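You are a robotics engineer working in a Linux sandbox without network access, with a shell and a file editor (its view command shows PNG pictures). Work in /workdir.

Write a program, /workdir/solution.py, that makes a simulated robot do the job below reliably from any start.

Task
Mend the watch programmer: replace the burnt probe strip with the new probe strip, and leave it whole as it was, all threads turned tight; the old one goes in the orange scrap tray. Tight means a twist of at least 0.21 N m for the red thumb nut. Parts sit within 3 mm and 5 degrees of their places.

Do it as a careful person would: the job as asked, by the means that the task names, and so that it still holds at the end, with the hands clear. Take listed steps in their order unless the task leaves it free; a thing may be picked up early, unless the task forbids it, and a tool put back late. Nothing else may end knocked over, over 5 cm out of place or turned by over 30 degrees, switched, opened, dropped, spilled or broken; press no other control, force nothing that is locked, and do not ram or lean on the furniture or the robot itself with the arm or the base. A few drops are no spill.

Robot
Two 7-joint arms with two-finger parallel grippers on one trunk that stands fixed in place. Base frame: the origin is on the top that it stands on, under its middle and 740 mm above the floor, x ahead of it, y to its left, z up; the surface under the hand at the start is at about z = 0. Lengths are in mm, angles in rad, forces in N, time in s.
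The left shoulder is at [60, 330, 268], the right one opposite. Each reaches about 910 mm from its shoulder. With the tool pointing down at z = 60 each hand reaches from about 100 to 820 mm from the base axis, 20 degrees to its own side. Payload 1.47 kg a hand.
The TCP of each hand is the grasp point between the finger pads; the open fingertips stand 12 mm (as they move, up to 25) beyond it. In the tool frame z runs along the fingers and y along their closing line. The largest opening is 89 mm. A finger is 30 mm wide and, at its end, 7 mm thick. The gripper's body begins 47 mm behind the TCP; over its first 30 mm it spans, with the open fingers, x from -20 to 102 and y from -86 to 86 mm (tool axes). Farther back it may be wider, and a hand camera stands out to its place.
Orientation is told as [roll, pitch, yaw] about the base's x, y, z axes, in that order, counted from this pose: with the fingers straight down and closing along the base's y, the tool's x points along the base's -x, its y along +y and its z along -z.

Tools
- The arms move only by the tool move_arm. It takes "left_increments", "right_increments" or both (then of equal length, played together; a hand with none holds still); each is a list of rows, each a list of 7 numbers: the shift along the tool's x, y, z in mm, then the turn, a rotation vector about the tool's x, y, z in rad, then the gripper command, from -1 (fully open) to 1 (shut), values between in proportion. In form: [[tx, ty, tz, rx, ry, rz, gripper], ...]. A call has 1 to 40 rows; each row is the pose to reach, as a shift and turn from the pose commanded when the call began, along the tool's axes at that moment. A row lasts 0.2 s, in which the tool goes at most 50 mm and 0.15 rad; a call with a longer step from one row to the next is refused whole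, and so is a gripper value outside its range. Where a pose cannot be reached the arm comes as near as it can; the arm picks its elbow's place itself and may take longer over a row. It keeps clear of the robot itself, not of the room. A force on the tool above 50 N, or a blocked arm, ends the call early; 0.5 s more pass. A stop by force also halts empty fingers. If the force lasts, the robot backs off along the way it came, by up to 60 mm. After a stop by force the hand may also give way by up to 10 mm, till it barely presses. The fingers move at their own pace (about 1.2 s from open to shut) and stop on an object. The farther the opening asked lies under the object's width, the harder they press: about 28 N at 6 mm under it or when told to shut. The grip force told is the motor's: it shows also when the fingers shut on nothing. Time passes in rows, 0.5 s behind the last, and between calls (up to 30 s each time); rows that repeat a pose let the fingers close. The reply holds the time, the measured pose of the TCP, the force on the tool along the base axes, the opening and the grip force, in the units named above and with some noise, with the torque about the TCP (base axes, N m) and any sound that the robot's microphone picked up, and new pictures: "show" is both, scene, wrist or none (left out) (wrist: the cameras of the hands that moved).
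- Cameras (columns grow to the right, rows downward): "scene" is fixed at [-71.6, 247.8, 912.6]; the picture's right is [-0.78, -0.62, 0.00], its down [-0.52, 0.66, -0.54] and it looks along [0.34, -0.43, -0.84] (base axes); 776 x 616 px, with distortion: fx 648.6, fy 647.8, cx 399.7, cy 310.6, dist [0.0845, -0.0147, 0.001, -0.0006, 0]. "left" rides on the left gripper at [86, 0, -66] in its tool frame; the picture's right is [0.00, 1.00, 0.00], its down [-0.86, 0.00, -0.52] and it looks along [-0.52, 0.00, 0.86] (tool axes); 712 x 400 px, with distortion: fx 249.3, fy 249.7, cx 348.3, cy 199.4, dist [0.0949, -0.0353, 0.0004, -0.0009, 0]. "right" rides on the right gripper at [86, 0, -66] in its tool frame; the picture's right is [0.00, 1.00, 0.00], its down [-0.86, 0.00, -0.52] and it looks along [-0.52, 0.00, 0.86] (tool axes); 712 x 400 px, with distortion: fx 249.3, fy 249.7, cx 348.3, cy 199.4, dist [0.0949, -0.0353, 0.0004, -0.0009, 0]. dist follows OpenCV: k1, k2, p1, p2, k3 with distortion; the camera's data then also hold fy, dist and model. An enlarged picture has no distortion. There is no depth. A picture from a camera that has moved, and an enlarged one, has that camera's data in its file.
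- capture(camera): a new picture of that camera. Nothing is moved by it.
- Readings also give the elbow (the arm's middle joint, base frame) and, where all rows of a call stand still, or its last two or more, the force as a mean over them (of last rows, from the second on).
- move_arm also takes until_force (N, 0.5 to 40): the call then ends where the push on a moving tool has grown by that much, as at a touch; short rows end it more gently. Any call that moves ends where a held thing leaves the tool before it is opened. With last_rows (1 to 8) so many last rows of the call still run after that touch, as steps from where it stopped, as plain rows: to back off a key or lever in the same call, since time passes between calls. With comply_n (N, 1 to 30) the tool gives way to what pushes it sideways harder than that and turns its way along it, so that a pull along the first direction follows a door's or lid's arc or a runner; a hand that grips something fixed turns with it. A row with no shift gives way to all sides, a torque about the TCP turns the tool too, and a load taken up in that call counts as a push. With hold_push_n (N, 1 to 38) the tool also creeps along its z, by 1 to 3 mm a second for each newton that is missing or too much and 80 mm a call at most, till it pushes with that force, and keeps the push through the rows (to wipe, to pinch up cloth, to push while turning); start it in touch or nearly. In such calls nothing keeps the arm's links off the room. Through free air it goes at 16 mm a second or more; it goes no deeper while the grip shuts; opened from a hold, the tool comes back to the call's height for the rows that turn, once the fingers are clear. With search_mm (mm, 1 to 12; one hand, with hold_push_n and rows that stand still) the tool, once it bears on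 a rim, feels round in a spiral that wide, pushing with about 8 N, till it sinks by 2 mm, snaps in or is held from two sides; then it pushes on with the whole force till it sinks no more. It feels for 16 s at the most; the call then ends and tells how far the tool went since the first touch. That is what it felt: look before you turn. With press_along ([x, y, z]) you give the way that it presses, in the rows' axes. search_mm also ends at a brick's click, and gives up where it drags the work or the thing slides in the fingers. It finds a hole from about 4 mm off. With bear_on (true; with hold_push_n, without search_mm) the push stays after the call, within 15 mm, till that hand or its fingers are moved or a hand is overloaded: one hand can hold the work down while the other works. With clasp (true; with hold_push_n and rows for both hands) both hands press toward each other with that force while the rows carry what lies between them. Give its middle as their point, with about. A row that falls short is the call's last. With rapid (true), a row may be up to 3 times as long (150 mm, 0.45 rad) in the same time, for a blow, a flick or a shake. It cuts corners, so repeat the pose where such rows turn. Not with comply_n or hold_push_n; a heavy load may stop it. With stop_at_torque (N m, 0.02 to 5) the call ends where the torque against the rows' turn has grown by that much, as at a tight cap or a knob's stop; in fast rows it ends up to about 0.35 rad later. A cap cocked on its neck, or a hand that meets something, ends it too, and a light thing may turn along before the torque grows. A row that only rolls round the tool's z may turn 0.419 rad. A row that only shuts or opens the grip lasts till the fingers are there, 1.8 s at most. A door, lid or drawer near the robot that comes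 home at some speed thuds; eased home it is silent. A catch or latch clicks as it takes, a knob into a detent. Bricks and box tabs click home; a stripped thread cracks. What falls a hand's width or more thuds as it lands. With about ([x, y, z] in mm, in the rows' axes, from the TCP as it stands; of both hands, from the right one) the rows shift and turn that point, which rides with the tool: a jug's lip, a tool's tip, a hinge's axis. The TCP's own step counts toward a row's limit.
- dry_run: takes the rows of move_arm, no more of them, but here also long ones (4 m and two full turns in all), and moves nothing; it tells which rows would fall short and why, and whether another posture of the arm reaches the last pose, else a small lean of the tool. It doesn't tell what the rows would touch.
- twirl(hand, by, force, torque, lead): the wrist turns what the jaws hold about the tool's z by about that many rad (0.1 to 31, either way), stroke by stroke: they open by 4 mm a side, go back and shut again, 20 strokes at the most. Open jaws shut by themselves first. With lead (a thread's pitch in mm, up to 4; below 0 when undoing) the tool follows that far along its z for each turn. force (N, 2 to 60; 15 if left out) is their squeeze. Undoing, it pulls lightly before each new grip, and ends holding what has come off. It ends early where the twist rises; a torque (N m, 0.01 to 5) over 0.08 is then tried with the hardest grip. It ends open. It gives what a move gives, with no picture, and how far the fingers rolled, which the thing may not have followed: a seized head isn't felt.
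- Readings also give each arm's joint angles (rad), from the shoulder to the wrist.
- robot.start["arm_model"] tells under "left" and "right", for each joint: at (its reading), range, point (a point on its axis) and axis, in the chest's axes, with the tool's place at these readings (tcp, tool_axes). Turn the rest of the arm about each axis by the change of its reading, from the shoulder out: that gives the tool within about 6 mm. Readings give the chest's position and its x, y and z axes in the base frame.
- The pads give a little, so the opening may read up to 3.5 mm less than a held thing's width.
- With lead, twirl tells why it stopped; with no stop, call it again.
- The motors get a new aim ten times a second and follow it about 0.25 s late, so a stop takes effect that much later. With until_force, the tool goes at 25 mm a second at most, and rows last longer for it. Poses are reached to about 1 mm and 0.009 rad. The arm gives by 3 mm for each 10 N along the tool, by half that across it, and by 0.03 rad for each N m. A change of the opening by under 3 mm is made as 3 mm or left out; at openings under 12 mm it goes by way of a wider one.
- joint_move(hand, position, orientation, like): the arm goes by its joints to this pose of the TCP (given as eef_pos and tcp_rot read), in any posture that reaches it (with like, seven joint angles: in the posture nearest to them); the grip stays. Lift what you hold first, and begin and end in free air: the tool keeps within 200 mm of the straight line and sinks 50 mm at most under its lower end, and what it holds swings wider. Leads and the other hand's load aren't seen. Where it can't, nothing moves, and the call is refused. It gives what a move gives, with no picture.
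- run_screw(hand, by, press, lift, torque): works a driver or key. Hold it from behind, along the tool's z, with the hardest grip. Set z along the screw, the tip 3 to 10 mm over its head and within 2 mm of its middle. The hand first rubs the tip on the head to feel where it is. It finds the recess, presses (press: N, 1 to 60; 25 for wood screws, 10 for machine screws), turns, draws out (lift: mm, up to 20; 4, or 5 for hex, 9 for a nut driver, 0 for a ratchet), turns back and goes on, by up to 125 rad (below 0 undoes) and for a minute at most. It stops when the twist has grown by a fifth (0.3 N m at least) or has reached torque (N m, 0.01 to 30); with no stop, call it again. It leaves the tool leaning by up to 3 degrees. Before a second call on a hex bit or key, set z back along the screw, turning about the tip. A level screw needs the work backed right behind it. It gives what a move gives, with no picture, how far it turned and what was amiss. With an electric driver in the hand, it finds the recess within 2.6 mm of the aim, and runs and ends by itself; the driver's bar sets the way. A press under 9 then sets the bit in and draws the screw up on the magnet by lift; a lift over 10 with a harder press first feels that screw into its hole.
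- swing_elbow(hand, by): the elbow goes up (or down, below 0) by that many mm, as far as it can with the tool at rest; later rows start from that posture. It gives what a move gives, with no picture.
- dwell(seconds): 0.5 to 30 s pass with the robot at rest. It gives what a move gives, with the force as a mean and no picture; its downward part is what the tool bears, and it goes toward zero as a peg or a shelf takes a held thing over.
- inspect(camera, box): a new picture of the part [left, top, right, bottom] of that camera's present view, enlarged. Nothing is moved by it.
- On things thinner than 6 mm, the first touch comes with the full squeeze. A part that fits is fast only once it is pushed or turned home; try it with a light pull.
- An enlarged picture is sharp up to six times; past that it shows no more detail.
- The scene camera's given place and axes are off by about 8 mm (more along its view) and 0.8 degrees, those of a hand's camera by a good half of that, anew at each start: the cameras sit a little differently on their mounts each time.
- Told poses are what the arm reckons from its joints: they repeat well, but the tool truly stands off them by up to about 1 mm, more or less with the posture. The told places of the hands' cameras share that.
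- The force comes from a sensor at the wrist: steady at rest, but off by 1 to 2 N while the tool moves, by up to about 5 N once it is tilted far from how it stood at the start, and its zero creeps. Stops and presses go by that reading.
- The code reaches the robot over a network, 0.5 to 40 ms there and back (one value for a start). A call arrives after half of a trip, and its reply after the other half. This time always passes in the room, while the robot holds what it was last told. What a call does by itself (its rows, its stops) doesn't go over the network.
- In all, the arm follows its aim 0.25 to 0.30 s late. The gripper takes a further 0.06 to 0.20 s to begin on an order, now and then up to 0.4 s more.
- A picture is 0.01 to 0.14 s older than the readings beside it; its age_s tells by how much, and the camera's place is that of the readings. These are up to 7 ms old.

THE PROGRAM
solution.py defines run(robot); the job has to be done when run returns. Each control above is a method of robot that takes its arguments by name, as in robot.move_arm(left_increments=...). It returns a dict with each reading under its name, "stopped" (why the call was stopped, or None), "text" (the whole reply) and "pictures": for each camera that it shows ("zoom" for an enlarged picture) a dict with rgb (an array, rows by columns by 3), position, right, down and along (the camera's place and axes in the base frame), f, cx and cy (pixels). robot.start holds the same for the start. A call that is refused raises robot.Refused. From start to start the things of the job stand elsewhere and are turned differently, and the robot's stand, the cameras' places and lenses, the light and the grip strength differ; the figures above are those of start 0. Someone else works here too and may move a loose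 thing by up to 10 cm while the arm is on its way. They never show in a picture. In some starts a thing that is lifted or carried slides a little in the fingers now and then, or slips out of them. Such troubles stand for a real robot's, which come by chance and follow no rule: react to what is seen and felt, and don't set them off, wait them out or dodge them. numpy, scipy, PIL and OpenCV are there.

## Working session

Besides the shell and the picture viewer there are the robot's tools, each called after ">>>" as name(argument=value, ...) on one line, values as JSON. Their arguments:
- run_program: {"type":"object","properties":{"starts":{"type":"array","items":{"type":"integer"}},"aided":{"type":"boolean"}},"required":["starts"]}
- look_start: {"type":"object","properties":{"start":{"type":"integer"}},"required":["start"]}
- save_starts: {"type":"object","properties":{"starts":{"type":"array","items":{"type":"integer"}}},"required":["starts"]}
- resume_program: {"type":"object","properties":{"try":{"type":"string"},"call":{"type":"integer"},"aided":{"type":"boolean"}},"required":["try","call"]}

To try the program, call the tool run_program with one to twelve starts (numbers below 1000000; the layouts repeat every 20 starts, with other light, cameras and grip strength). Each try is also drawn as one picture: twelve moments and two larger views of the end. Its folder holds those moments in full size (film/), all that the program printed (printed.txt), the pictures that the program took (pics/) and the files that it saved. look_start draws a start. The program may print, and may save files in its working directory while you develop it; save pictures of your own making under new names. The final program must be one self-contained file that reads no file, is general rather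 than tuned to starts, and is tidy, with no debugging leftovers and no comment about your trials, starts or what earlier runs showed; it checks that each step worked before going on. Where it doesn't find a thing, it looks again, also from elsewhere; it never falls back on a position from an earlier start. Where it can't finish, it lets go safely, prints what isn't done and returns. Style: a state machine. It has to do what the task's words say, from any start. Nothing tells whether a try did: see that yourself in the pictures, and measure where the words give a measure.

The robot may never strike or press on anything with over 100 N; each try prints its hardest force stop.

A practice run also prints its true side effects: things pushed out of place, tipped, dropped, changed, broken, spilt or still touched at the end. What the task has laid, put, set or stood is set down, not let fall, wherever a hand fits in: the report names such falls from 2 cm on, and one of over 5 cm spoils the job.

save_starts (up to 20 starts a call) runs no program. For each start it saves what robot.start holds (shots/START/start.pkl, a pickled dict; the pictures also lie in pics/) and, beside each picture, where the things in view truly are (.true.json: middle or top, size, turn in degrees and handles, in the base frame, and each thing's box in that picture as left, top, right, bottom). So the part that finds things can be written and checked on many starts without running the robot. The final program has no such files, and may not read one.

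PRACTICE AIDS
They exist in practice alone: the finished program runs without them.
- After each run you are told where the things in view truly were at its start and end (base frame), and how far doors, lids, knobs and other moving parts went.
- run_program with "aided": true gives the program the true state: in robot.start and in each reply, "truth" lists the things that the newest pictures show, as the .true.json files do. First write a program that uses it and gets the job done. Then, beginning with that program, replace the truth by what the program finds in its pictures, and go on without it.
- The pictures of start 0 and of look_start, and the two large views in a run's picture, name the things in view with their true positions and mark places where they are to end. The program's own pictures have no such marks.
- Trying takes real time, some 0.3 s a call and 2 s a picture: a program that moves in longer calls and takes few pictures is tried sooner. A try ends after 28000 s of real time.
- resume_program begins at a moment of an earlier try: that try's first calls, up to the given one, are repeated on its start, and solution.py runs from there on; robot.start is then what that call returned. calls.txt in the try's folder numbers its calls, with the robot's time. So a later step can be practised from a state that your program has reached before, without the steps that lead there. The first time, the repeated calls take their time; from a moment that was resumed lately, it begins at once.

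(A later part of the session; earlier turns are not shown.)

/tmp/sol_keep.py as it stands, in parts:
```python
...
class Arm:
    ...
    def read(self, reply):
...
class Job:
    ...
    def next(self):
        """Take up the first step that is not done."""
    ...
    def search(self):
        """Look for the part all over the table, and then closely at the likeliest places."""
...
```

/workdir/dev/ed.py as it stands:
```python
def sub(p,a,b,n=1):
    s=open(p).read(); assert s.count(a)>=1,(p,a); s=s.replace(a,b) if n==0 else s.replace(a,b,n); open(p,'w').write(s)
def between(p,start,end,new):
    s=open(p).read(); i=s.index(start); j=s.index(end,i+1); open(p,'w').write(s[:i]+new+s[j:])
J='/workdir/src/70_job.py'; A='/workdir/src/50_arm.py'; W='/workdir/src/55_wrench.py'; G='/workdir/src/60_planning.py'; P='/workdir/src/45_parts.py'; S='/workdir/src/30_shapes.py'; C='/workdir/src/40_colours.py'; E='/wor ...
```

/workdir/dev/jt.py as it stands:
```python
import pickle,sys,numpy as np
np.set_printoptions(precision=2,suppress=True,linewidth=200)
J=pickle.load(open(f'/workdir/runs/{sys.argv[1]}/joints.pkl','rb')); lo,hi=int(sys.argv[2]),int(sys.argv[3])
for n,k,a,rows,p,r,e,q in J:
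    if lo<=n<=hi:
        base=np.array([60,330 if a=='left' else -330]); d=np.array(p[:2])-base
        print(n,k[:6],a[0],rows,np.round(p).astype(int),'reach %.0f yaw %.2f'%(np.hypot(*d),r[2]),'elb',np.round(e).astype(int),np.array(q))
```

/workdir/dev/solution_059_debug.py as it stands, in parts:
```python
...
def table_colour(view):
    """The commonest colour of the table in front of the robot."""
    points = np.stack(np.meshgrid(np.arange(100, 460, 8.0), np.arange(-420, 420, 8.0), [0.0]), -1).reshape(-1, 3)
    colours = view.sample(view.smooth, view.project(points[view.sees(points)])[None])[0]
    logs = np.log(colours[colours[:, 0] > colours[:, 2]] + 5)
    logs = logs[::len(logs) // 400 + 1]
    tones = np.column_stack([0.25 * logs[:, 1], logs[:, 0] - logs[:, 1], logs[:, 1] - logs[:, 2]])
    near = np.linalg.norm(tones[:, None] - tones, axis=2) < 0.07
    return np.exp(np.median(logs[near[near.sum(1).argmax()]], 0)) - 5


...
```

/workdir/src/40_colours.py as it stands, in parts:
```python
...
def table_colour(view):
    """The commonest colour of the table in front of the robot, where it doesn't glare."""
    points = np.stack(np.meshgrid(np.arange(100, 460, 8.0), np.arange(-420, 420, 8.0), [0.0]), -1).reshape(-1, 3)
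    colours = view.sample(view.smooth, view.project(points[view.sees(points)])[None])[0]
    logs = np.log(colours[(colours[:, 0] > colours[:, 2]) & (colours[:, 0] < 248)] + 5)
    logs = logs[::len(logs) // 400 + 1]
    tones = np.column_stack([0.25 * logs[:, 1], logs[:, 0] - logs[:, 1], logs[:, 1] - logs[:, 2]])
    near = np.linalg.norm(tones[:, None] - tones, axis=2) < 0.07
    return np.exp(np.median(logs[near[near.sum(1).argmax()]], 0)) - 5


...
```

View /workdir/m0.png

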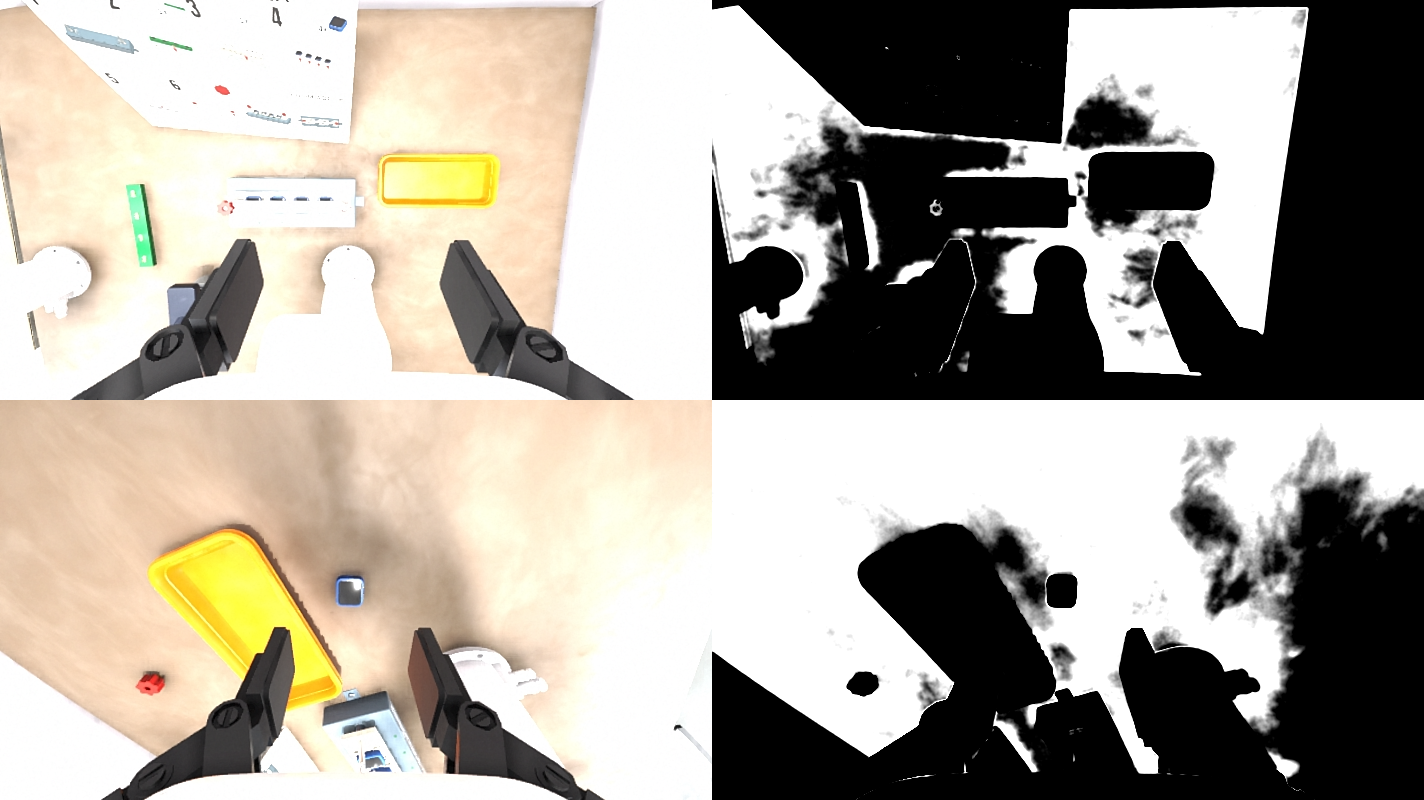

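```bash
cd /workdir && cat > /tmp/e.py <<'E'
exec(open('/workdir/dev/ed.py').read())
sub(C,"logs = np.log(colours[(colours[:, 0] > colours[:, 2]) & (colours[:, 0] < 248)] + 5)","logs = np.log(colours[colours[:, 0] > colours[:, 2]] + 5)")
sub(C,'"""The commonest colour of the table in front of the robot, where it doesn\'t glare."""','"""The commonest colour of the table in front of the robot."""')
E
python3 /tmp/e.py; for f in runs/*/log.txt; do grep -h "^   nest" $f | sed 's/   nest //; s/  */ /g; s/\[ /[/g' | awk -v r=$(basename $(dirname $f)) '{s=s " | " $1 " " $2 " " $3 " " $4; if (NR%4==0){print r s; s=""}}'; done | cut -c1-150; sed -n 1,106p src/30_shapes.py | grep -n -i -A14 "def plate_shape"
```

```text
038_start27 | 0.73 [-0.64 -0.77 0.98] | 0.78 [-0.46 -0.07 1.04] | 0.77 [-0.51 -0.37 0.85] | 0.79 [-0.71 -0.45 0.82]
041_start2 | 0.75 [-0.06 -0.23 0.55] | 0.86 [0.47 0.15 0.89] | 0.81 [0.29 -0.01 0.7 | 0.85 [0.5 0.27 0.68]
043_start8 | 0.52 [-2.04 -2.3 -0.01] | 0.82 [0.36 0.27 1.14] | 0.83 [-0.23 0.11 1.05] | 0.43 [0.19 1.95 0.81]
044_start8 | 0.53 [-1.74 -2.33 0.32] | 0.84 [0.55 0.31 1.18] | 0.83 [-0.17 0.15 1.15] | 0.46 [0.23 1.98 1.04]
044_start8 | 0.74 [-0.1 1.24 0.91] | 0.83 [0.66 0.2 1.15] | 0.86 [0.23 0.03 0.92] | 0.90 [-0.47 -0.17 0.93]
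045_start10 | 0.45 [0.91 0.27 -0.72] | 0.47 [-2.05 2.06 1.72] | 0.45 [2.31 0.03 -0.32] | 0.33 [1.12 0.13 -0.3
046_start0 | 0.69 [0.39 -0.4 1.04] | 0.77 [0.44 -0.21 1.19] | 0.75 [0.14 -0. 1.19] | 0.70 [0.2 -0.2 1.03]
049_start1 | 0.39 [0.67 0.2 0.28] | 0.39 [-1.47 0.32 0.45] | 0.33 [1.22 -1.77 0.09] | 0.44 [-0.64 -0.26 0.33]
052_start112 | 0.78 [0.4 -0.7 2.12] | 0.67 [0. -0.18 1.97] | 0.71 [-0.39 0.09 1.44] | 0.70 [-0.61 0.66 1.29]
052_start114 | 0.71 [-0.32 -0.25 1.15] | 0.73 [-0.42 0.06 0.88] | 0.81 [-0.75 -0.17 1.05] | 0.83 [-0.46 0.2 0.99]
053_start122 | 0.72 [1.1 -1.03 1.68] | 0.69 [0.46 -0.44 0.94] | 0.65 [-0.28 -0.57 1.36] | 0.71 [0.03 0.47 0.41]
053_start124 | 0.81 [0.6 -0.37 1.13] | 0.75 [0.15 -0.81 1.24] | 0.77 [-0.21 -0.54 1.14] | 0.87 [-0.24 -1.32 1.02]
053_start125 | 0.75 [0.32 -0.04 0.85] | 0.81 [0.35 0.1 0.85] | 0.75 [0.37 0.27 0.77] | 0.82 [0.28 -0.29 0.91]
053_start126 | 0.89 [0.02 0.85 1.79] | 0.84 [0.04 0.29 1.46] | 0.84 [-0.18 0.44 1.31] | 0.77 [0.14 0.33 1.13]
058_start129 | 0.85 [-0.02 0.09 1.2 | 0.87 [-0.13 -0. 1.24] | 0.80 [-0.11 0.1 1.04] | 0.77 [0.19 -0.3 1.05]
059_start137 | 0.72 [1.57 0.66 1.35] | 0.71 [-0.27 0.37 1.93] | 0.70 [0.16 0.66 1.03] | 0.73 [0.32 0.7 0.58]
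059_start138 | 0.80 [0.66 0.17 2.41] | 0.82 [0.38 -0.09 2.55] | 0.85 [-0.23 -0.28 2.58] | 0.91 [-0.03 -0.4 2.36]
059_start142 | 0.66 [1.11 -0.63 1.34] | 0.69 [0.31 -0.85 1.43] | 0.78 [-0. -0.77 0.94] | 0.83 [0.35 -0.14 0.2
060_start152 | 0.82 [-0.12 -0.15 1.57] | 0.81 [-0.03 0.55 1.54] | 0.80 [0.05 0.41 1.12] | 0.69 [-0.84 1.51 2.05]
060_start153 | 0.80 [0.65 -0.66 1.86] | 0.75 [0.16 -0.22 1.65] | 0.81 [-0.41 0.01 1.48] | 0.75 [-0.99 0.11 1.73]
060_start154 | 0.81 [1.35 -0.25 2.4 | 0.79 [0.34 -0.52 2.52] | 0.82 [0.32 -0.32 2.47] | 0.78 [0.14 0.04 2.09]
064_start0 | 0.92 [0.63 -0.13 2.46] | 0.92 [0.68 -0.12 2.55] | 0.88 [-0.01 -0.01 2.37] | 0.88 [-0.16 0.13 2.17]
064_start11 | 0.93 [0.53 0.6 1.81] | 0.98 [0.43 0.41 1.52] | 0.95 [0.2 0.4 1.74] | 0.93 [-0.6 0.39 1.68]
064_start17 | 0.39 [-1.36 4.61 2.28] | 0.45 [4.44 -4.19 2.99] | 0.47 [2.85 4.21 2.4 | 0.51 [-0.21 4.07 2.54]
064_start2 | 0.82 [-0.91 0.68 0.77] | 0.85 [0.48 0.61 1.03] | 0.83 [0.19 -0.46 0.9 | 0.83 [0.22 -0.6 0.97]
064_start2 | 0.72 [-0.6 -0.35 3.24] | 0.69 [-0.25 -0.44 3.37] | 0.75 [-0.87 -0.08 1.77] | 0.76 [-1.25 -0.91 2.76]
064_start2 | 0.38 [4.14 -4.46 0.3 | 0.92 [-0.96 -0.3 2.17] | 0.86 [-1.16 -0.2 2.05] | 0.93 [-0.39 -0.3 1.79]
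064_start3 | 0.83 [2.76 -1.08 1.17] | 0.87 [2.6 -0.67 1.09] | 0.90 [1.59 -0.51 1.22] | 0.90 [1.07 -0.32 0.97]
064_start4 | 0.77 [0.21 0.08 0.86] | 0.83 [-0.02 -0.15 0.95] | 0.80 [-0.05 -0.37 0.92] | 0.80 [-0.18 -0.13 0.82]
064_start4 | 0.49 [2.17 4.49 2.43] | 0.50 [-2.54 4.73 1.99] | 0.53 [1.16 4.34 2.7 | 0.50 [-1.46 4.27 2.73]
064_start5 | 0.69 [0.31 -0.83 0.93] | 0.78 [0.09 -0.46 1.09] | 0.78 [-0.07 -0.26 0.87] | 0.79 [-0.69 -1.11 1.25]
064_start7 | 0.89 [0.49 0.23 2.94] | 0.85 [0.11 0.11 2.97] | 0.91 [-0.8 0.17 2.82] | 0.88 [-1.27 0.21 2.93]
064_start7 | 0.87 [0.82 0.29 3.22] | 0.87 [0.17 0.11 2.91] | 0.81 [-0.58 0.51 2.9 | 0.84 [-0.31 0.2 2.67]
064_start7 | 0.76 [0.15 -0.26 1.03] | 0.88 [0.35 -0.35 1.06] | 0.89 [0.17 -0.08 1.04] | 0.84 [0.13 -0.61 1.21]
064_start9 | 0.66 [0.91 0.16 3.3 | 0.75 [0.12 0.95 2.94] | 0.76 [-0.69 1.13 2.7 | 0.75 [-0.39 1.2 2.34]
064_start9 | 0.82 [-0.38 0.24 3.29] | 0.84 [-0.61 0.67 3.47] | 0.86 [-0.69 1.07 3.18] | 0.91 [-1.32 0.92 3.3
58:def plate_shape(modules=True):
59-    shape = drilled(256, 54, 0, 8, 4.8, 6.5)
60-    for x in NESTS_X:
61-        if modules:
62-            shape.add(module_shape(sides=False), x, 8)
63-            continue
64-        shape.circle(x, 0, 8, 6.5, count=8)
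65-        for end, side in itertools.product((-1, 1), repeat=2):
66-            shape.line((x + end * 19, side * 9, 12), (x + end * 19, side * 24, 12), UP)
67-    return shape
68-
69-
70-def bar_shape():
71-    return drilled(255.6, 23.6, 6.8, 18, 5.25, 8)
72-
```

```bash
cd /workdir && grep -v -E "^   (fit)" runs/064_start17/log.txt | grep -A600 "drop nest" | grep -v -E "^   (share|hold|seen|down|probe|turns|way)" | grep -v -E "\] (LIFT|LOWER|RELEASE|RECOVER)" | cut -c1-175 | sed -n 36,110p
```

```text
[534 1068s] PICK_UP  
[542 1078s] TURN_OVER  
[553 1102s] CARRY  
[562 1123s] FIND  
SUMMARY exam True None lean 3.1 tilt 0.00 [483. 440.   6.] ([483.0, 439.0, 6.0], 180)
[585 1155s] SIGHT nest plate left tool [-40.   0.] roll -0.3 -> TABLE [464. 520.] 180 roll -0.4
[586 1191s] PICK_UP  
[592 1198s] TURN_OVER  
[600 1220s] CARRY  
[612 1245s] FIND  
SUMMARY exam True None lean -1.6 tilt 0.00 [ 319. -472.   27.] ([320.0, -472.0, 27.0], 90)
[647 1288s] SIGHT nest plate right tool [-20.   0.] roll 0.1 -> TABLE [ 240. -408.] 112 roll -0.7
[652 1321s] PICK_UP  
[660 1330s] TURN_OVER  
[671 1355s] CARRY  
[680 1376s] FIND  
SUMMARY exam True None lean 3.1 tilt 0.00 [481. 443.   6.] ([481.0, 442.0, 6.0], 179)
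[703 1410s] SIGHT nest plate left tool [40.  0.] roll -0.2 -> TABLE [464. 520.] -0 roll -0.4
[704 1446s] PICK_UP  
[710 1453s] TURN_OVER  
[718 1474s] CARRY  
[730 1495s] FIND  
   !! 759 stopped in row 10 (right hand): the arm was blocked (forearm on something outside); the commanded pose is now the measured one ([-88.0, -475.1, 482.1], [0.705, -0.93
SUMMARY exam True None lean -1.6 tilt 0.00 [ 255. -263.   27.] ([256.0, -263.0, 27.0], 90)
[760 1536s] SIGHT nest plate right tool [40. -0.] roll 1.1 -> TABLE [ 256. -424.] -45 roll -0.3
[761 1566s] PICK_UP  
[769 1575s] TURN_OVER  
[782 1602s] CARRY  
[791 1621s] FIND  
SUMMARY exam True None lean 3.1 tilt 0.00 [481. 441.   6.] ([481.0, 440.0, 6.0], 0)
[814 1652s] SIGHT nest plate left tool [-40.   0.] roll -0.3 -> TABLE [464. 520.] 180 roll -0.4
[815 1689s] PICK_UP  
[823 1698s] TURN_OVER  
[831 1719s] CARRY  
[842 1742s] FIND  
SUMMARY exam True None lean 1.6 tilt 0.00 [ 320. -470.   27.] ([320.0, -471.0, 27.0], 90)
[877 1784s] SIGHT nest plate right tool [-20.   0.] roll 0.1 -> TABLE [ 240. -408.] 112 roll -0.7
[882 1821s] PICK_UP  
[890 1830s] TURN_OVER  
[901 1854s] CARRY  
[910 1874s] FIND  
SUMMARY exam True None lean 3.1 tilt 0.00 [480. 440.   6.] ([480.0, 440.0, 6.0], 0)
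[933 1907s] SIGHT nest plate left tool [-40.   0.] roll -0.2 -> TABLE [464. 520.] 180 roll -0.4
[934 1943s] PICK_UP  
[942 1952s] TURN_OVER  
[952 1976s] CARRY  
[964 2000s] FIND  
SUMMARY exam True None lean 1.6 tilt 0.00 [ 319. -471.   27.] ([320.0, -471.0, 27.0], 90)
[999 2042s] SIGHT nest plate right tool [-20.   0.] roll 0.1 -> TABLE [ 240. -408.] 112 roll -0.7
[1004 2077s] PICK_UP  
[1012 2086s] TURN_OVER  
[1021 2107s] CARRY  
[1030 2127s] FIND  
SUMMARY exam True TABLE lean 0.0 tilt 0.00 [481. 440.   6.] ([480.0, 440.0, 6.0], 0)
Done: nest plate on the table.
[1053 2160s] COUNT  
   nest 0.39 [-1.36  4.61  2.28] [0.   0.05 0.07]
   nest 0.45 [ 4.44 -4.19  2.99] [0.02 0.01 0.01]
   nest 0.47 [2.85 4.21 2.4 ] [-0.07 -0.   -0.01]
   nest 0.51 [-0.21  4.07  2.54] [-0.07  0.01  0.03]
[1062 2212s] FIND  
SUMMARY exam False None lean 0.0 tilt 0.00 [555. 439.  13.] ([197.0, 39.0, 6.0], 180)
[1071 2235s] SEARCH  
   !! 1089 left hand out of reach, approached as far as the arm can: row 16 (row 16: the arm would meet the other arm; short by 1.0 mm and 0.087 rad)
SUMMARY exam True None lean 3.1 tilt 0.00 [ 176. -103.    6.] ([176.0, -103.0, 6.0], 180)
[1094 2282s] FIND  
SUMMARY exam True None lean 2.4 tilt 0.00 [289. 843.  15.] ([197.0, 39.0, 6.0], 180)
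[1115 2345s] FIND  
SUMMARY exam True None lean 1.8 tilt 0.00 [177. 833.  16.] ([197.0, 39.0, 6.0], 180)
[1134 2407s] FIND  
SUMMARY exam False None lean 0.0 tilt 0.00 [405. 442.  14.] ([197.0, 39.0, 6.0], 180)
[1143 2439s] SEARCH  
SUMMARY exam True None lean 3.1 tilt 0.00 [201. -24.   6.] ([202.0, -7.0, 6.0], 180)
[1166 2474s] SIGHT watch module 1 left tool [0. 4.] roll 1.3 -> TABLE [272. 264.] -23 roll 1.5
[1167 2488s] PICK_UP  
```

View /workdir/runs/064_start17/film.png

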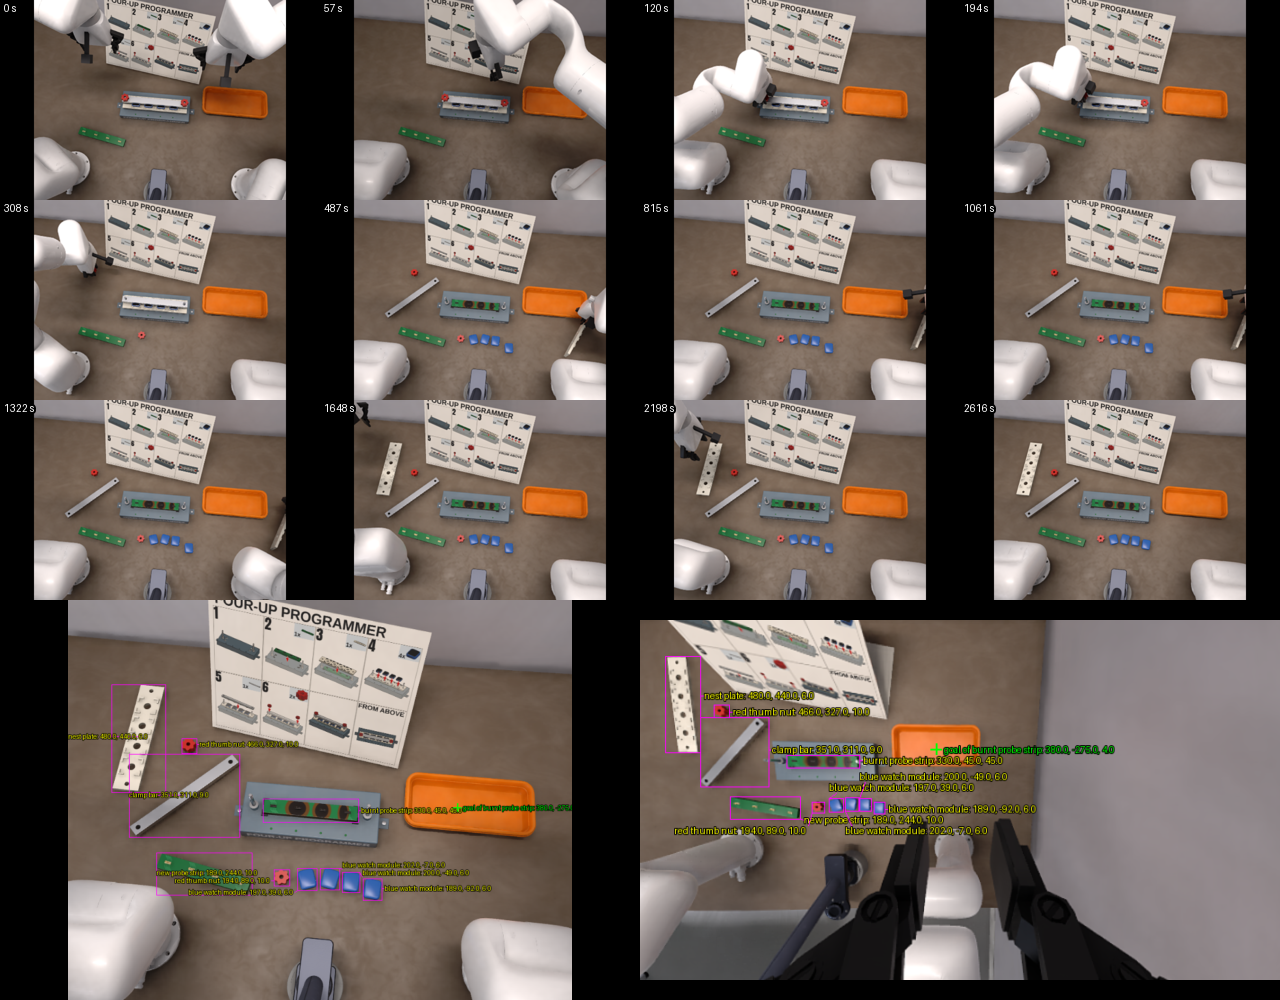

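```bash
cd /workdir && grep -v -E "^   (fit)" runs/064_start17/log.txt | grep -A600 "^\[1166" | cut -c1-215 | head -24; python3 dev/jt.py 064_start17 1166 1180; echo; grep -v -E "^   (fit)" runs/064_start4/log.txt | grep -A600 "COUNT" | grep -v -E "^   (share|hold|seen|down|probe|turns|way)" | grep -v -E "\] (LIFT|LOWER|RELEASE|RECOVER)" | cut -c1-175 | tail -n +24 | head -70
```

```text
[1166 2474s] SIGHT watch module 1 left tool [0. 4.] roll 1.3 -> TABLE [272. 264.] -23 roll 1.5
[1167 2488s] PICK_UP  
Setback in PICK_UP: there is no room to right the watch module 1
[1174 2496s] RECOVER  
[1174 2496s] LIFT  
   hold d [0. 0. 0.] [0 0 0] | true-est [14.5 -0.6  4.1] span 11 est tilt 1398
[1175 2497s] CARRY  
   !! 1176 left hand out of reach, approached as far as the arm can: row 22 (row 22: joint 4 at its end (1 is at the shoulder); short by 2.0 mm and 0.14 rad)
   !! 1177 left hand out of reach, approached as far as the arm can: row 21 (row 21: joint 1 at its end (1 is at the shoulder); short by 12.0 mm and 0.035 rad)
Setback in CARRY: the left arm falls short
[1177 2508s] RECOVER  
[1177 2508s] LIFT  
   hold d [0. 0. 0.] [0 0 0] | true-est [14.5  0.3  3.4] span 21 est tilt 1153
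[1178 2509s] CARRY  
   !! 1180 left hand out of reach, approached as far as the arm can: row 20 (row 20: joint 4 at its end (1 is at the shoulder); short by 2.0 mm and 0.14 rad)
Setback in CARRY: the left arm falls short
[1181 2520s] RECOVER  
[1181 2520s] LIFT  
   hold d [0. 0. 0.] [0 0 0] | true-est [14.4  0.6  3. ] span 20 est tilt 1154
[1182 2521s] CARRY  
   !! 1184 left hand out of reach, approached as far as the arm can: row 20 (row 20: joint 4 at its end (1 is at the shoulder); short by 2.0 mm and 0.14 rad)
Setback in CARRY: the left arm falls short
[1185 2531s] RECOVER  
[1185 2531s] LIFT  
1167 move_a l 11 [ 180 -103   80] reach 449 yaw 3.14 elb [105 238 548] [ 0.93  0.18  0.37  2.31 -0.1   0.67  1.37]
1169 move_a l 2 [ 191 -103   74] reach 452 yaw -3.14 elb [132 228 538] [0.79 0.27 0.41 2.22 0.18 0.78 1.05]
1170 move_a l 3 [ 185 -103   51] reach 451 yaw -3.14 elb [139 218 532] [0.81 0.31 0.41 2.23 0.17 0.72 1.07]
1171 move_a l 2 [ 186 -103   51] reach 451 yaw -3.14 elb [141 218 532] [0.8  0.32 0.41 2.23 0.17 0.72 1.06]
1172 move_a l 2 [ 185 -104   51] reach 451 yaw -3.14 elb [140 216 531] [0.81 0.32 0.4  2.22 0.16 0.73 1.08]
1173 move_a l 7 [ 180 -104   30] reach 450 yaw -3.14 elb [144 204 525] [0.86 0.36 0.36 2.24 0.17 0.67 1.07]
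1174 move_a l 1 [ 180 -104   30] reach 450 yaw -3.14 elb [144 205 525] [0.86 0.36 0.36 2.24 0.17 0.67 1.07]
1175 move_a l 1 [ 180 -103   33] reach 449 yaw -3.14 elb [142 206 526] [0.86 0.35 0.36 2.24 0.17 0.68 1.07]
1176 move_a l 29 [259 269  64] reach 208 yaw 2.74 elb [-32 607 207] [ 1.07 -1.81 -1.41  3.16 -1.51  1.69  0.67]
1177 move_a l 23 [183 -92  63] reach 439 yaw 3.11 elb [341 300 362] [ 3.06 -1.24 -1.58  2.24 -1.31  1.36  2.1 ]
1178 move_a l 1 [183 -92  66] reach 439 yaw 3.12 elb [340 301 363] [ 3.06 -1.24 -1.57  2.24 -1.31  1.36  2.1 ]
1179 swing_ l 0 [183 -92  66] reach 439 yaw 3.12 elb [327 299 396] [ 3.06 -1.11 -1.62  2.25 -1.23  1.25  2.07]
1180 move_a l 27 [257 270  62] reach 206 yaw 2.74 elb [-23 594 158] [ 1.08 -1.97 -1.48  3.16 -1.57  1.86  0.67]

   ends [ 0.36 -0.6 ]
[344 674s] VERIFY  
   off [[-80.8, -0.1, 0.3], [79.1, -0.5, -2.1]]
Done: new probe strip in its seat.
[347 675s] SIGHT nest plate right tool [0. 0.] roll -0.9 -> SEAT [230. -55.] -90 roll 0.6
[352 685s] GRASP  
[361 692s] CARRY  
   !! 363 stopped in row 6 (right hand): the held thing left the tool; the commanded pose is now the measured one
Setback in CARRY: it slipped out of the right hand
[365 699s] FIND  
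SUMMARY exam True None lean 3.1 tilt 0.11 [114.  43.  16.] ([114.0, 44.0, 15.0], 174)
[394 736s] SIGHT nest plate left tool [80. -0.] roll -0.3 -> TABLE [352. 392.] -180 roll -0.3
[398 774s] PICK_UP  
[406 783s] TURN_OVER  
[416 807s] CARRY  
[426 827s] FIND  
SUMMARY exam True None lean 1.6 tilt 0.00 [ 478. -346.   27.] ([478.0, -346.0, 27.0], 90)
[455 862s] SIGHT nest plate right tool [-40.   0.] roll -2.2 -> TABLE [ 496. -472.] 68 roll -1.6
[463 906s] PICK_UP  
[471 915s] TURN_OVER  
[482 940s] CARRY  
[491 960s] FIND  
SUMMARY exam True TABLE lean 0.0 tilt 0.00 [384. 391.   6.] ([384.0, 391.0, 6.0], 0)
[514 992s] COUNT  
   nest 0.49 [2.17 4.49 2.43] [-0.04  0.01 -0.  ]
   nest 0.50 [-2.54  4.73  1.99] [-0.02  0.05  0.05]
   nest 0.53 [1.16 4.34 2.7 ] [-0.05  0.03  0.02]
   nest 0.50 [-1.46  4.27  2.73] [-0.06  0.02  0.  ]
[523 1042s] FIND  
SUMMARY exam False None lean 0.0 tilt 0.00 [459. 391.  13.] ([115.0, 119.0, 6.0], 180)
[532 1065s] SEARCH  
SUMMARY exam True None lean 3.1 tilt 0.00 [114.  70.   6.] ([111.0, 70.0, 6.0], 180)
[555 1104s] FIND  
SUMMARY exam True None lean 2.7 tilt 0.00 [198. 763.  11.] ([115.0, 119.0, 6.0], 180)
[574 1168s] FIND  
SUMMARY exam True None lean 2.9 tilt 0.00 [135. 756.   8.] ([115.0, 119.0, 6.0], 180)
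[593 1234s] FIND  
SUMMARY exam True None lean 2.4 tilt 0.00 [ 75. 756.  15.] ([115.0, 119.0, 6.0], 180)
[611 1296s] SIGHT watch module 1 left tool [-2.  7.] roll 1.6 -> TABLE [208. 504.] 45 roll 1.7
[613 1313s] PICK_UP  
   !! 620 stopped in row 1 (left hand): the force on the tool passed its limit at 50 N (the readings are from after the stop); the commanded pose is now the mea
Setback in PICK_UP: stopped in row 1 (left hand): the force on the tool passed its limit at 50 N (the readings are from after the stop); the commanded pose is now the measured
[622 1326s] FIND  
SUMMARY exam True None lean 2.9 tilt 0.00 [112.  70.   8.] ([112.0, 69.0, 6.0], 180)
[631 1346s] SIGHT watch module 1 right tool [-3.  6.] roll -0.9 -> TABLE [ 112. -120.] 45 roll 1.5
[635 1366s] PICK_UP  
Setback in PICK_UP: the fingers don't have the watch module 1
[644 1380s] FIND  
SUMMARY exam True None lean 3.1 tilt 0.00 [112.  72.   6.] ([110.0, 72.0, 6.0], 180)
[659 1399s] SIGHT watch module 1 right tool [-5.  5.] roll -0.6 -> TABLE [ 112. -120.] 45 roll 1.8
[665 1419s] PICK_UP  
Setback in PICK_UP: the fingers don't have the watch module 1
[674 1432s] FIND  
   !! 683 right hand out of reach, approached as far as the arm can: row 1 (row 1: the arm would meet the other arm; short by 4.0 mm and 0.087 rad)
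   !! 685 right hand out of reach, approached as far as the arm can: row 5 (row 5: the arm would meet the other arm; short by 0.0 mm and 0.052 rad)
   !! 686 right hand out of reach, approached as far as the arm can: row 1 (row 1: the arm would meet the other arm; short by 0.0 mm and 0.14 rad)
   !! 687 right hand out of reach, approached as far as the arm can: row 1 (row 1: the arm would meet the other arm; short by 0.0 mm and 0.07 rad)
SUMMARY exam True None lean 2.7 tilt 0.00 [106.  82.  11.] ([106.0, 79.0, 6.0], 180)
[687 1449s] SIGHT watch module 1 right tool [-5. -5.] roll -0.7 -> TABLE [ 112. -120.] 68 roll -2.5
[688 1459s] PICK_UP  
   !! 695 stopped in row 1 (right hand): the force on the tool passed its limit at 50 N (the readings are from after the stop); the commanded pose is now the me
Setback in PICK_UP: stopped in row 1 (right hand): the force on the tool passed its limit at 50 N (the readings are from after the stop); the commanded pose is now the measure
[697 1471s] FIND  
   !! 707 right hand out of reach, approached as far as the arm can: row 3 (row 3: the arm would meet the other arm; short by 1.0 mm and 0.105 rad)
   !! 708 right hand out of reach, approached as far as the arm can: row 1 (row 1: the arm would meet the other arm; short by 3.0 mm and 0.087 rad)
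SUMMARY exam True None lean 2.7 tilt 0.00 [102.  84.  11.] ([104.0, 81.0, 6.0], 180)
[709 1490s] MAKE_ROOM  
[709 1490s] PUSH  
   !! 714 right hand would fall short: row 1 (row 1: the arm would meet the other arm; short by 51.0 mm and 0.192 rad; another posture of the arm reaches the last pose)
Setback in PUSH: the right arm would fall short
```

```bash
cd /workdir && grep -v -E "^   (fit)" runs/064_start5/log.txt | grep -A600 "drop " | grep -v -E "^   (share|hold|seen|down|probe|turns|way)" | grep -v -E "\] (LIFT|LOWER|RELEASE|RECOVER|GRASP|VERIFY|CARRY)" | cut -c1-175 | tail -n 50 | head -40
```

```text
[718 1407s] SIGHT clamp bar left tool [-40.   0.] roll -0.3 -> TABLE [144. 120.] 90 roll -0.3
[722 1447s] PICK_UP  
[730 1456s] TURN_OVER  
[749 1496s] FIND  
SUMMARY exam True None lean 1.6 tilt 0.00 [160. 103.  12.] ([160.0, 103.0, 12.0], 90)
[766 1519s] SIGHT clamp bar left tool [-40.   0.] roll -0.4 -> TABLE [144. 120.] 90 roll -0.3
[770 1557s] PICK_UP  
[778 1566s] TURN_OVER  
[799 1610s] FIND  
SUMMARY exam True None lean 3.1 tilt 0.00 [143. 120.   9.] ([143.0, 120.0, 9.0], 180)
[816 1634s] SIGHT clamp bar left tool [-40.   0.] roll -0.3 -> TABLE [144. 120.] 90 roll -0.3
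[820 1674s] PICK_UP  
[828 1682s] TURN_OVER  
[847 1724s] FIND  
SUMMARY exam True None lean -1.6 tilt 0.00 [150. 121.  12.] ([144.0, 121.0, 12.0], 90)
[864 1748s] SIGHT clamp bar left tool [-40.   0.] roll -0.3 -> TABLE [144. 120.] 90 roll -0.3
[868 1788s] PICK_UP  
[876 1796s] TURN_OVER  
[897 1840s] FIND  
SUMMARY exam True None lean 3.1 tilt 0.00 [145. 119.   9.] ([144.0, 119.0, 9.0], 180)
[914 1863s] SIGHT clamp bar left tool [-40.   0.] roll -0.3 -> TABLE [144. 120.] 90 roll -0.3
[918 1902s] PICK_UP  
[924 1909s] TURN_OVER  
[945 1952s] FIND  
SUMMARY exam True None lean 1.6 tilt 0.00 [143. 121.  12.] ([143.0, 121.0, 12.0], 90)
[962 1976s] SIGHT clamp bar left tool [-40.   0.] roll -0.3 -> TABLE [144. 120.] 90 roll -0.3
[966 2016s] PICK_UP  
[974 2025s] TURN_OVER  
[995 2069s] FIND  
SUMMARY exam True None lean 3.1 tilt 0.00 [146. 120.   9.] ([146.0, 120.0, 9.0], 180)
[1012 2093s] SIGHT clamp bar left tool [-40.   0.] roll -0.3 -> TABLE [144. 120.] 90 roll -0.3
[1016 2133s] PICK_UP  
[1024 2142s] TURN_OVER  
[1043 2184s] FIND  
SUMMARY exam True None lean 1.6 tilt 0.00 [144. 119.  12.] ([145.0, 120.0, 12.0], 90)
[1060 2207s] SIGHT clamp bar left tool [-40.   0.] roll -0.3 -> TABLE [144. 120.] 90 roll -0.3
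[1064 2247s] PICK_UP  
[1072 2256s] TURN_OVER  
[1093 2302s] FIND  
SUMMARY exam True None lean 3.1 tilt 0.00 [146. 121.   9.] ([146.0, 121.0, 9.0], 180)
```

```bash
cd /workdir && grep -v -E "^   (fit)" runs/064_start5/log.txt | grep -A70 "drop clamp" | cut -c1-175 | head -20;  grep -v -E "^   (fit)" runs/064_start5/log.txt | sed -n '/^\[718/,/^\[816/p' | cut -c1-175; python3 dev/jt.py 064_start5 722 749
```

```text
SUMMARY drop clamp bar to SEAT row 6 of 13 foot [-36. -51.  78.]
Setback in CARRY: let go
[404 651s] RECOVER  
[406 653s] FIND  
   way 211 0.8 [186.89  38.24   0.81] 91 0.01 3.1
   way 117 0.3 [186.79  38.23  -5.84] 91 0.01 0
   way 103 0.8 [185.66  37.52  -1.35] 92 0.04 3.1
SUMMARY exam True None lean 3.1 tilt 0.00 [187.  38.   9.] ([187.0, 38.0, 9.0], 180)
[414 670s] MAKE_ROOM  
[414 670s] PUSH  
[428 728s] FIND  
   way 221 0.8 [186.32  93.92   0.99] 91 0.01 3.1
   way 137 0.8 [186.51  94.37   1.65] 90 0.02 3.1
   way 124 0.3 [186.37  94.23  -5.7 ] 91 0.01 0
SUMMARY exam True None lean 3.1 tilt 0.00 [186.  94.   9.] ([187.0, 94.0, 9.0], 180)
[437 745s] SIGHT clamp bar right tool [80. -0.] roll 0.3 -> TABLE [176.  88.] 90 roll 0.2
[441 782s] PICK_UP  
[448 790s] LIFT  
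   hold d [0. 0. 0.] [0 0 0] | true-est [-0.1  0.9 -0.7] span 19 est tilt 4
[449 791s] TURN_OVER  
[718 1407s] SIGHT clamp bar left tool [-40.   0.] roll -0.3 -> TABLE [144. 120.] 90 roll -0.3
[722 1447s] PICK_UP  
[729 1454s] LIFT  
   hold d [0. 0. 0.] [0 0 0] | true-est [-0.5 -0.1 -0.4] span 18 est tilt 0
[730 1456s] TURN_OVER  
[738 1476s] CARRY  
   hold d [0. 0. 0.] [0 0 0] | true-est [-0.3  0.1 -3.6] span 24 est tilt 3
[743 1487s] LOWER  
   down [ 0.  -0.  -0.4] [ 1.  -0.1 -0.2] [-0.02  0.15 -0.01]
[747 1492s] RELEASE  
[749 1496s] FIND  
   way 91 0.8 [159.71 103.1    0.25] 90 0.01 1.6
   way 79 0.8 [166.23 103.11  -0.37] 90 0.01 -1.6
SUMMARY exam True None lean 1.6 tilt 0.00 [160. 103.  12.] ([160.0, 103.0, 12.0], 90)
[766 1519s] SIGHT clamp bar left tool [-40.   0.] roll -0.4 -> TABLE [144. 120.] 90 roll -0.3
[770 1557s] PICK_UP  
[777 1565s] LIFT  
   hold d [0. 0. 0.] [0 0 0] | true-est [-0.3 -0.2 -3.7] span 25 est tilt 3
[778 1566s] TURN_OVER  
[788 1588s] CARRY  
   hold d [0. 0. 0.] [0 0 0] | true-est [ 0.2  0.1 -0.7] span 19 est tilt 4
[793 1600s] LOWER  
   down [-0.7 -0.6 -0.2] [ 0.8 -0.6 -0.3] [0.15 0.13 0.02]
[797 1606s] RELEASE  
[799 1610s] FIND  
   way 142 0.8 [143.35 119.7    0.81] 91 0.01 3.1
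   way 92 0.8 [143.42 119.48   1.31] 91 0.02 3.1
   way 79 0.3 [143.22 119.24  -5.61] 91 0.0 0
SUMMARY exam True None lean 3.1 tilt 0.00 [143. 120.   9.] ([143.0, 120.0, 9.0], 180)
[816 1634s] SIGHT clamp bar left tool [-40.   0.] roll -0.3 -> TABLE [144. 120.] 90 roll -0.3
722 move_a l 9 [145  82 122] reach 262 yaw 1.58 elb [ 15 441 540] [ 1.21 -0.59  0.04  2.9   0.03  0.84 -0.34]
724 move_a l 2 [145  82  72] reach 262 yaw 1.58 elb [ 32 396 557] [ 1.2  -0.42  0.05  2.96  0.03  0.61 -0.34]
725 move_a l 3 [145  82  49] reach 263 yaw 1.58 elb [ 42 368 563] [ 1.2  -0.32  0.06  2.97  0.03  0.49 -0.34]
726 move_a l 2 [145  82  49] reach 262 yaw 1.57 elb [ 42 369 563] [ 1.2  -0.32  0.05  2.98  0.04  0.48 -0.36]
727 move_a l 2 [145  81  49] reach 263 yaw 1.58 elb [ 43 366 563] [ 1.2  -0.31  0.05  2.97  0.04  0.49 -0.35]
728 move_a l 7 [144  81  27] reach 263 yaw 1.58 elb [ 54 336 566] [ 1.2  -0.2   0.05  2.98  0.04  0.38 -0.35]
729 move_a l 1 [144  81  27] reach 263 yaw 1.58 elb [ 54 336 566] [ 1.2  -0.2   0.05  2.98  0.04  0.38 -0.35]
730 move_a l 3 [144  81  39] reach 262 yaw 1.58 elb [ 48 353 565] [ 1.2  -0.27  0.05  2.98  0.05  0.44 -0.35]
731 move_a l 26 [400  -1 219] reach 475 yaw 3.14 elb [ 71 340 565] [ 0.86 -0.17 -0.28  2.43  1.04  0.69 -0.2 ]
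732 joint_ r 0 [ 320 -111  350] reach 340 yaw 3.14 elb [  -7 -382  553] [ 0.68 -0.47  0.02  2.14  0.01  1.47  0.69]
733 move_a r 10 [ 320 -111  305] reach 340 yaw -3.14 elb [ -55 -474  501] [ 0.79 -0.83 -0.4   2.68  0.5   0.93  0.21]
734 move_a r 5 [320 -62 254] reach 373 yaw -3.14 elb [ -11 -460  526] [ 0.93 -0.68 -0.39  2.75  0.67  0.68  0.11]
735 move_a r 13 [320 -26 218] reach 400 yaw -3.14 elb [  31 -434  545] [ 1.1  -0.53 -0.43  2.74  0.86  0.52 -0.01]
736 move_a r 1 [320 -26 219] reach 400 yaw -3.14 elb [  31 -435  545] [ 1.1  -0.53 -0.43  2.74  0.86  0.52 -0.02]
737 move_a l 1 [400  -1 218] reach 475 yaw 3.14 elb [ 71 340 565] [ 0.86 -0.17 -0.28  2.44  1.05  0.69 -0.21]
738 move_a l 5 [401  83 304] reach 421 yaw -3.14 elb [ 11 394 555] [ 0.69 -0.43 -0.34  2.42  0.73  0.96 -0.02]
739 move_a l 7 [401  83 349] reach 421 yaw -3.14 elb [ 56 331 566] [ 0.6  -0.19  0.02  1.9   0.    1.44  0.63]
740 joint_ l 0 [269 330 620] reach 209 yaw -3.14 elb [-91 331 525] [ 0.   -0.71 -0.    1.51  0.    1.93  0.  ]
741 swing_ r 0 [320 -27 218] reach 400 yaw -3.14 elb [  19 -418  549] [ 0.97 -0.5  -0.31  2.73  0.94  0.57 -0.07]
742 move_a r 11 [293 -11 153] reach 395 yaw -2.53 elb [  60 -317  565] [ 0.76 -0.14  0.18  2.43  0.04  0.86  0.29]
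743 move_a r 14 [160  64  54] reach 406 yaw -1.57 elb [  93 -250  553] [ 0.97  0.12  0.35  2.48 -0.09  0.55 -0.18]
744 move_a r 1 [160  64  54] reach 406 yaw -1.57 elb [  93 -250  553] [ 0.97  0.12  0.35  2.48 -0.09  0.55 -0.18]
745 move_a r 4 [160  64  38] reach 406 yaw -1.57 elb [ 101 -239  548] [ 0.97  0.17  0.34  2.48 -0.13  0.5  -0.15]
746 move_a r 16 [160  64  30] reach 407 yaw -1.57 elb [ 105 -233  546] [ 0.98  0.2   0.33  2.48 -0.14  0.48 -0.14]
747 move_a r 7 [160  64  30] reach 407 yaw -1.57 elb [ 105 -233  546] [ 0.98  0.2   0.33  2.48 -0.14  0.48 -0.14]
748 move_a r 1 [160  64  30] reach 407 yaw -1.57 elb [ 105 -233  546] [ 0.98  0.2   0.33  2.48 -0.14  0.48 -0.14]
749 move_a r 7 [159 136 126] reach 476 yaw -1.57 elb [  97 -238  549] [ 0.99  0.17  0.38  2.17 -0.09  0.83 -0.14]
```

```bash
cd /workdir && python3 - <<'E'
import glob,re,os
n=0
for f in sorted(glob.glob('runs/0*_start*/log.txt')):
    t=open(f).read()
    if 'resumed' in t[:200]: continue
    n+=1
    L=t.split('\n'); part=''; injected=False
    for i,l in enumerate(L):
        m=re.search(r'SIGHT (.*?) (left|right) tool.*-> (\w+)',l)
        if m: part=m.group(1)+'>'+m.group(3)
        if 'Setback' in l and ('slipped out' in l or 'has left' in l):
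            ex=next((x for x in L[i:i+120] if 'SUMMARY exam' in x or 'SUMMARY fell' in x),'')
            ex=re.sub(r' +',' ',ex.replace('SUMMARY ',''))
            print(f.split('/')[1][:12],part.replace('probe ','').replace('thumb ',''),l.split()[2],re.sub(r'\[ ?-?\d+\. .*?\] ','',ex)[5:75])
print(n)
E
```

```text
031_start14 burnt strip>TRAY CARRY: 
031_start2 burnt strip>TRAY CARRY: 
031_start7 nest plate>SEAT ENTER: 
033_start1 nest plate>TABLE CARRY: nest plate from to TABLE {'centre': [253.0, -391.0, 36.0], 'yaw': 180.
033_start14 left nut>TABLE CARRY: left thumb nut from to TABLE {'centre': [230.0, -90.0, 115.0], 'yaw': 
033_start16 nest plate>SEAT CARRY: nest plate from to SEAT {'centre': [320.0, 294.0, 6.0], 'yaw': -3.0, '
033_start17 nest plate>TABLE LIFT: nest plate from to TABLE {'centre': [330.0, 45.0, 53.0], 'yaw': -90.0,
035_start2 right nut>TABLE CARRY: True None lean 0.6 tilt 0.00 ([322.0, 312.0, 10.0], 0)
035_start4 nest plate>SEAT ENTER: True SEAT lean 0.0 tilt 0.00 ([230.0, -55.0, 53.0], 0)
035_start6 burnt strip>TRAY PICK_UP: True None lean -1.6 tilt 0.00 ([315.0, -93.0, 38.0], 14)
038_start27 nest plate>TABLE LIFT: 
038_start31 left nut>TABLE CARRY: 
051_start104 right nut>TABLE CARRY: 
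052_start112 right nut>TABLE CARRY: 
052_start114 clamp bar>TABLE CARRY: 
053_start122 right nut>TABLE CARRY: 
053_start124 right nut>TABLE CARRY: 
053_start125 right nut>TABLE CARRY: 
053_start126 clamp bar>SEAT CARRY: 
053_start129 clamp bar>SEAT CARRY: 
059_start137 nest plate>TABLE LIFT: 
059_start138 nest plate>SEAT CARRY: 
059_start142 right nut>TABLE CARRY: 
060_start152 right nut>TABLE CARRY: 
060_start153 right nut>TABLE CARRY: 
060_start153 right nut>TABLE CARRY: 
060_start154 new strip>SEAT CARRY: 
064_start2 right nut>TABLE CARRY: True None lean 3.1 tilt 0.00 ([314.0, -68.0, 10.0], 180)
064_start2 clamp bar>TABLE LIFT: True SEAT lean 0.0 tilt 0.01 ([380.0, 95.0, 75.0], 0)
064_start4 clamp bar>TABLE LIFT: True SEAT lean 0.0 tilt 0.01 ([230.0, -55.0, 75.0], 0)
064_start4 nest plate>SEAT CARRY: True None lean 3.1 tilt 0.11 ([114.0, 44.0, 15.0], 174)
064_start4 watch module 1>TABLE CARRY: True None lean 1.6 tilt 0.00 ([246.0, 516.0, 19.0], 90)
064_start4 watch module 2>TABLE RECOVER: True None lean 3.1 tilt 0.00 ([237.0, 524.0, 6.0], 0)
064_start4 watch module 2>TABLE RECOVER: True None lean 3.1 tilt 0.00 ([237.0, 524.0, 6.0], 0)
064_start4 watch module 2>TABLE RECOVER: True None lean 3.1 tilt 0.00 ([237.0, 524.0, 6.0], 0)
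064_start4 watch module 2>TABLE RECOVER: True None lean 3.1 tilt 0.00 ([237.0, 524.0, 6.0], 0)
109
```

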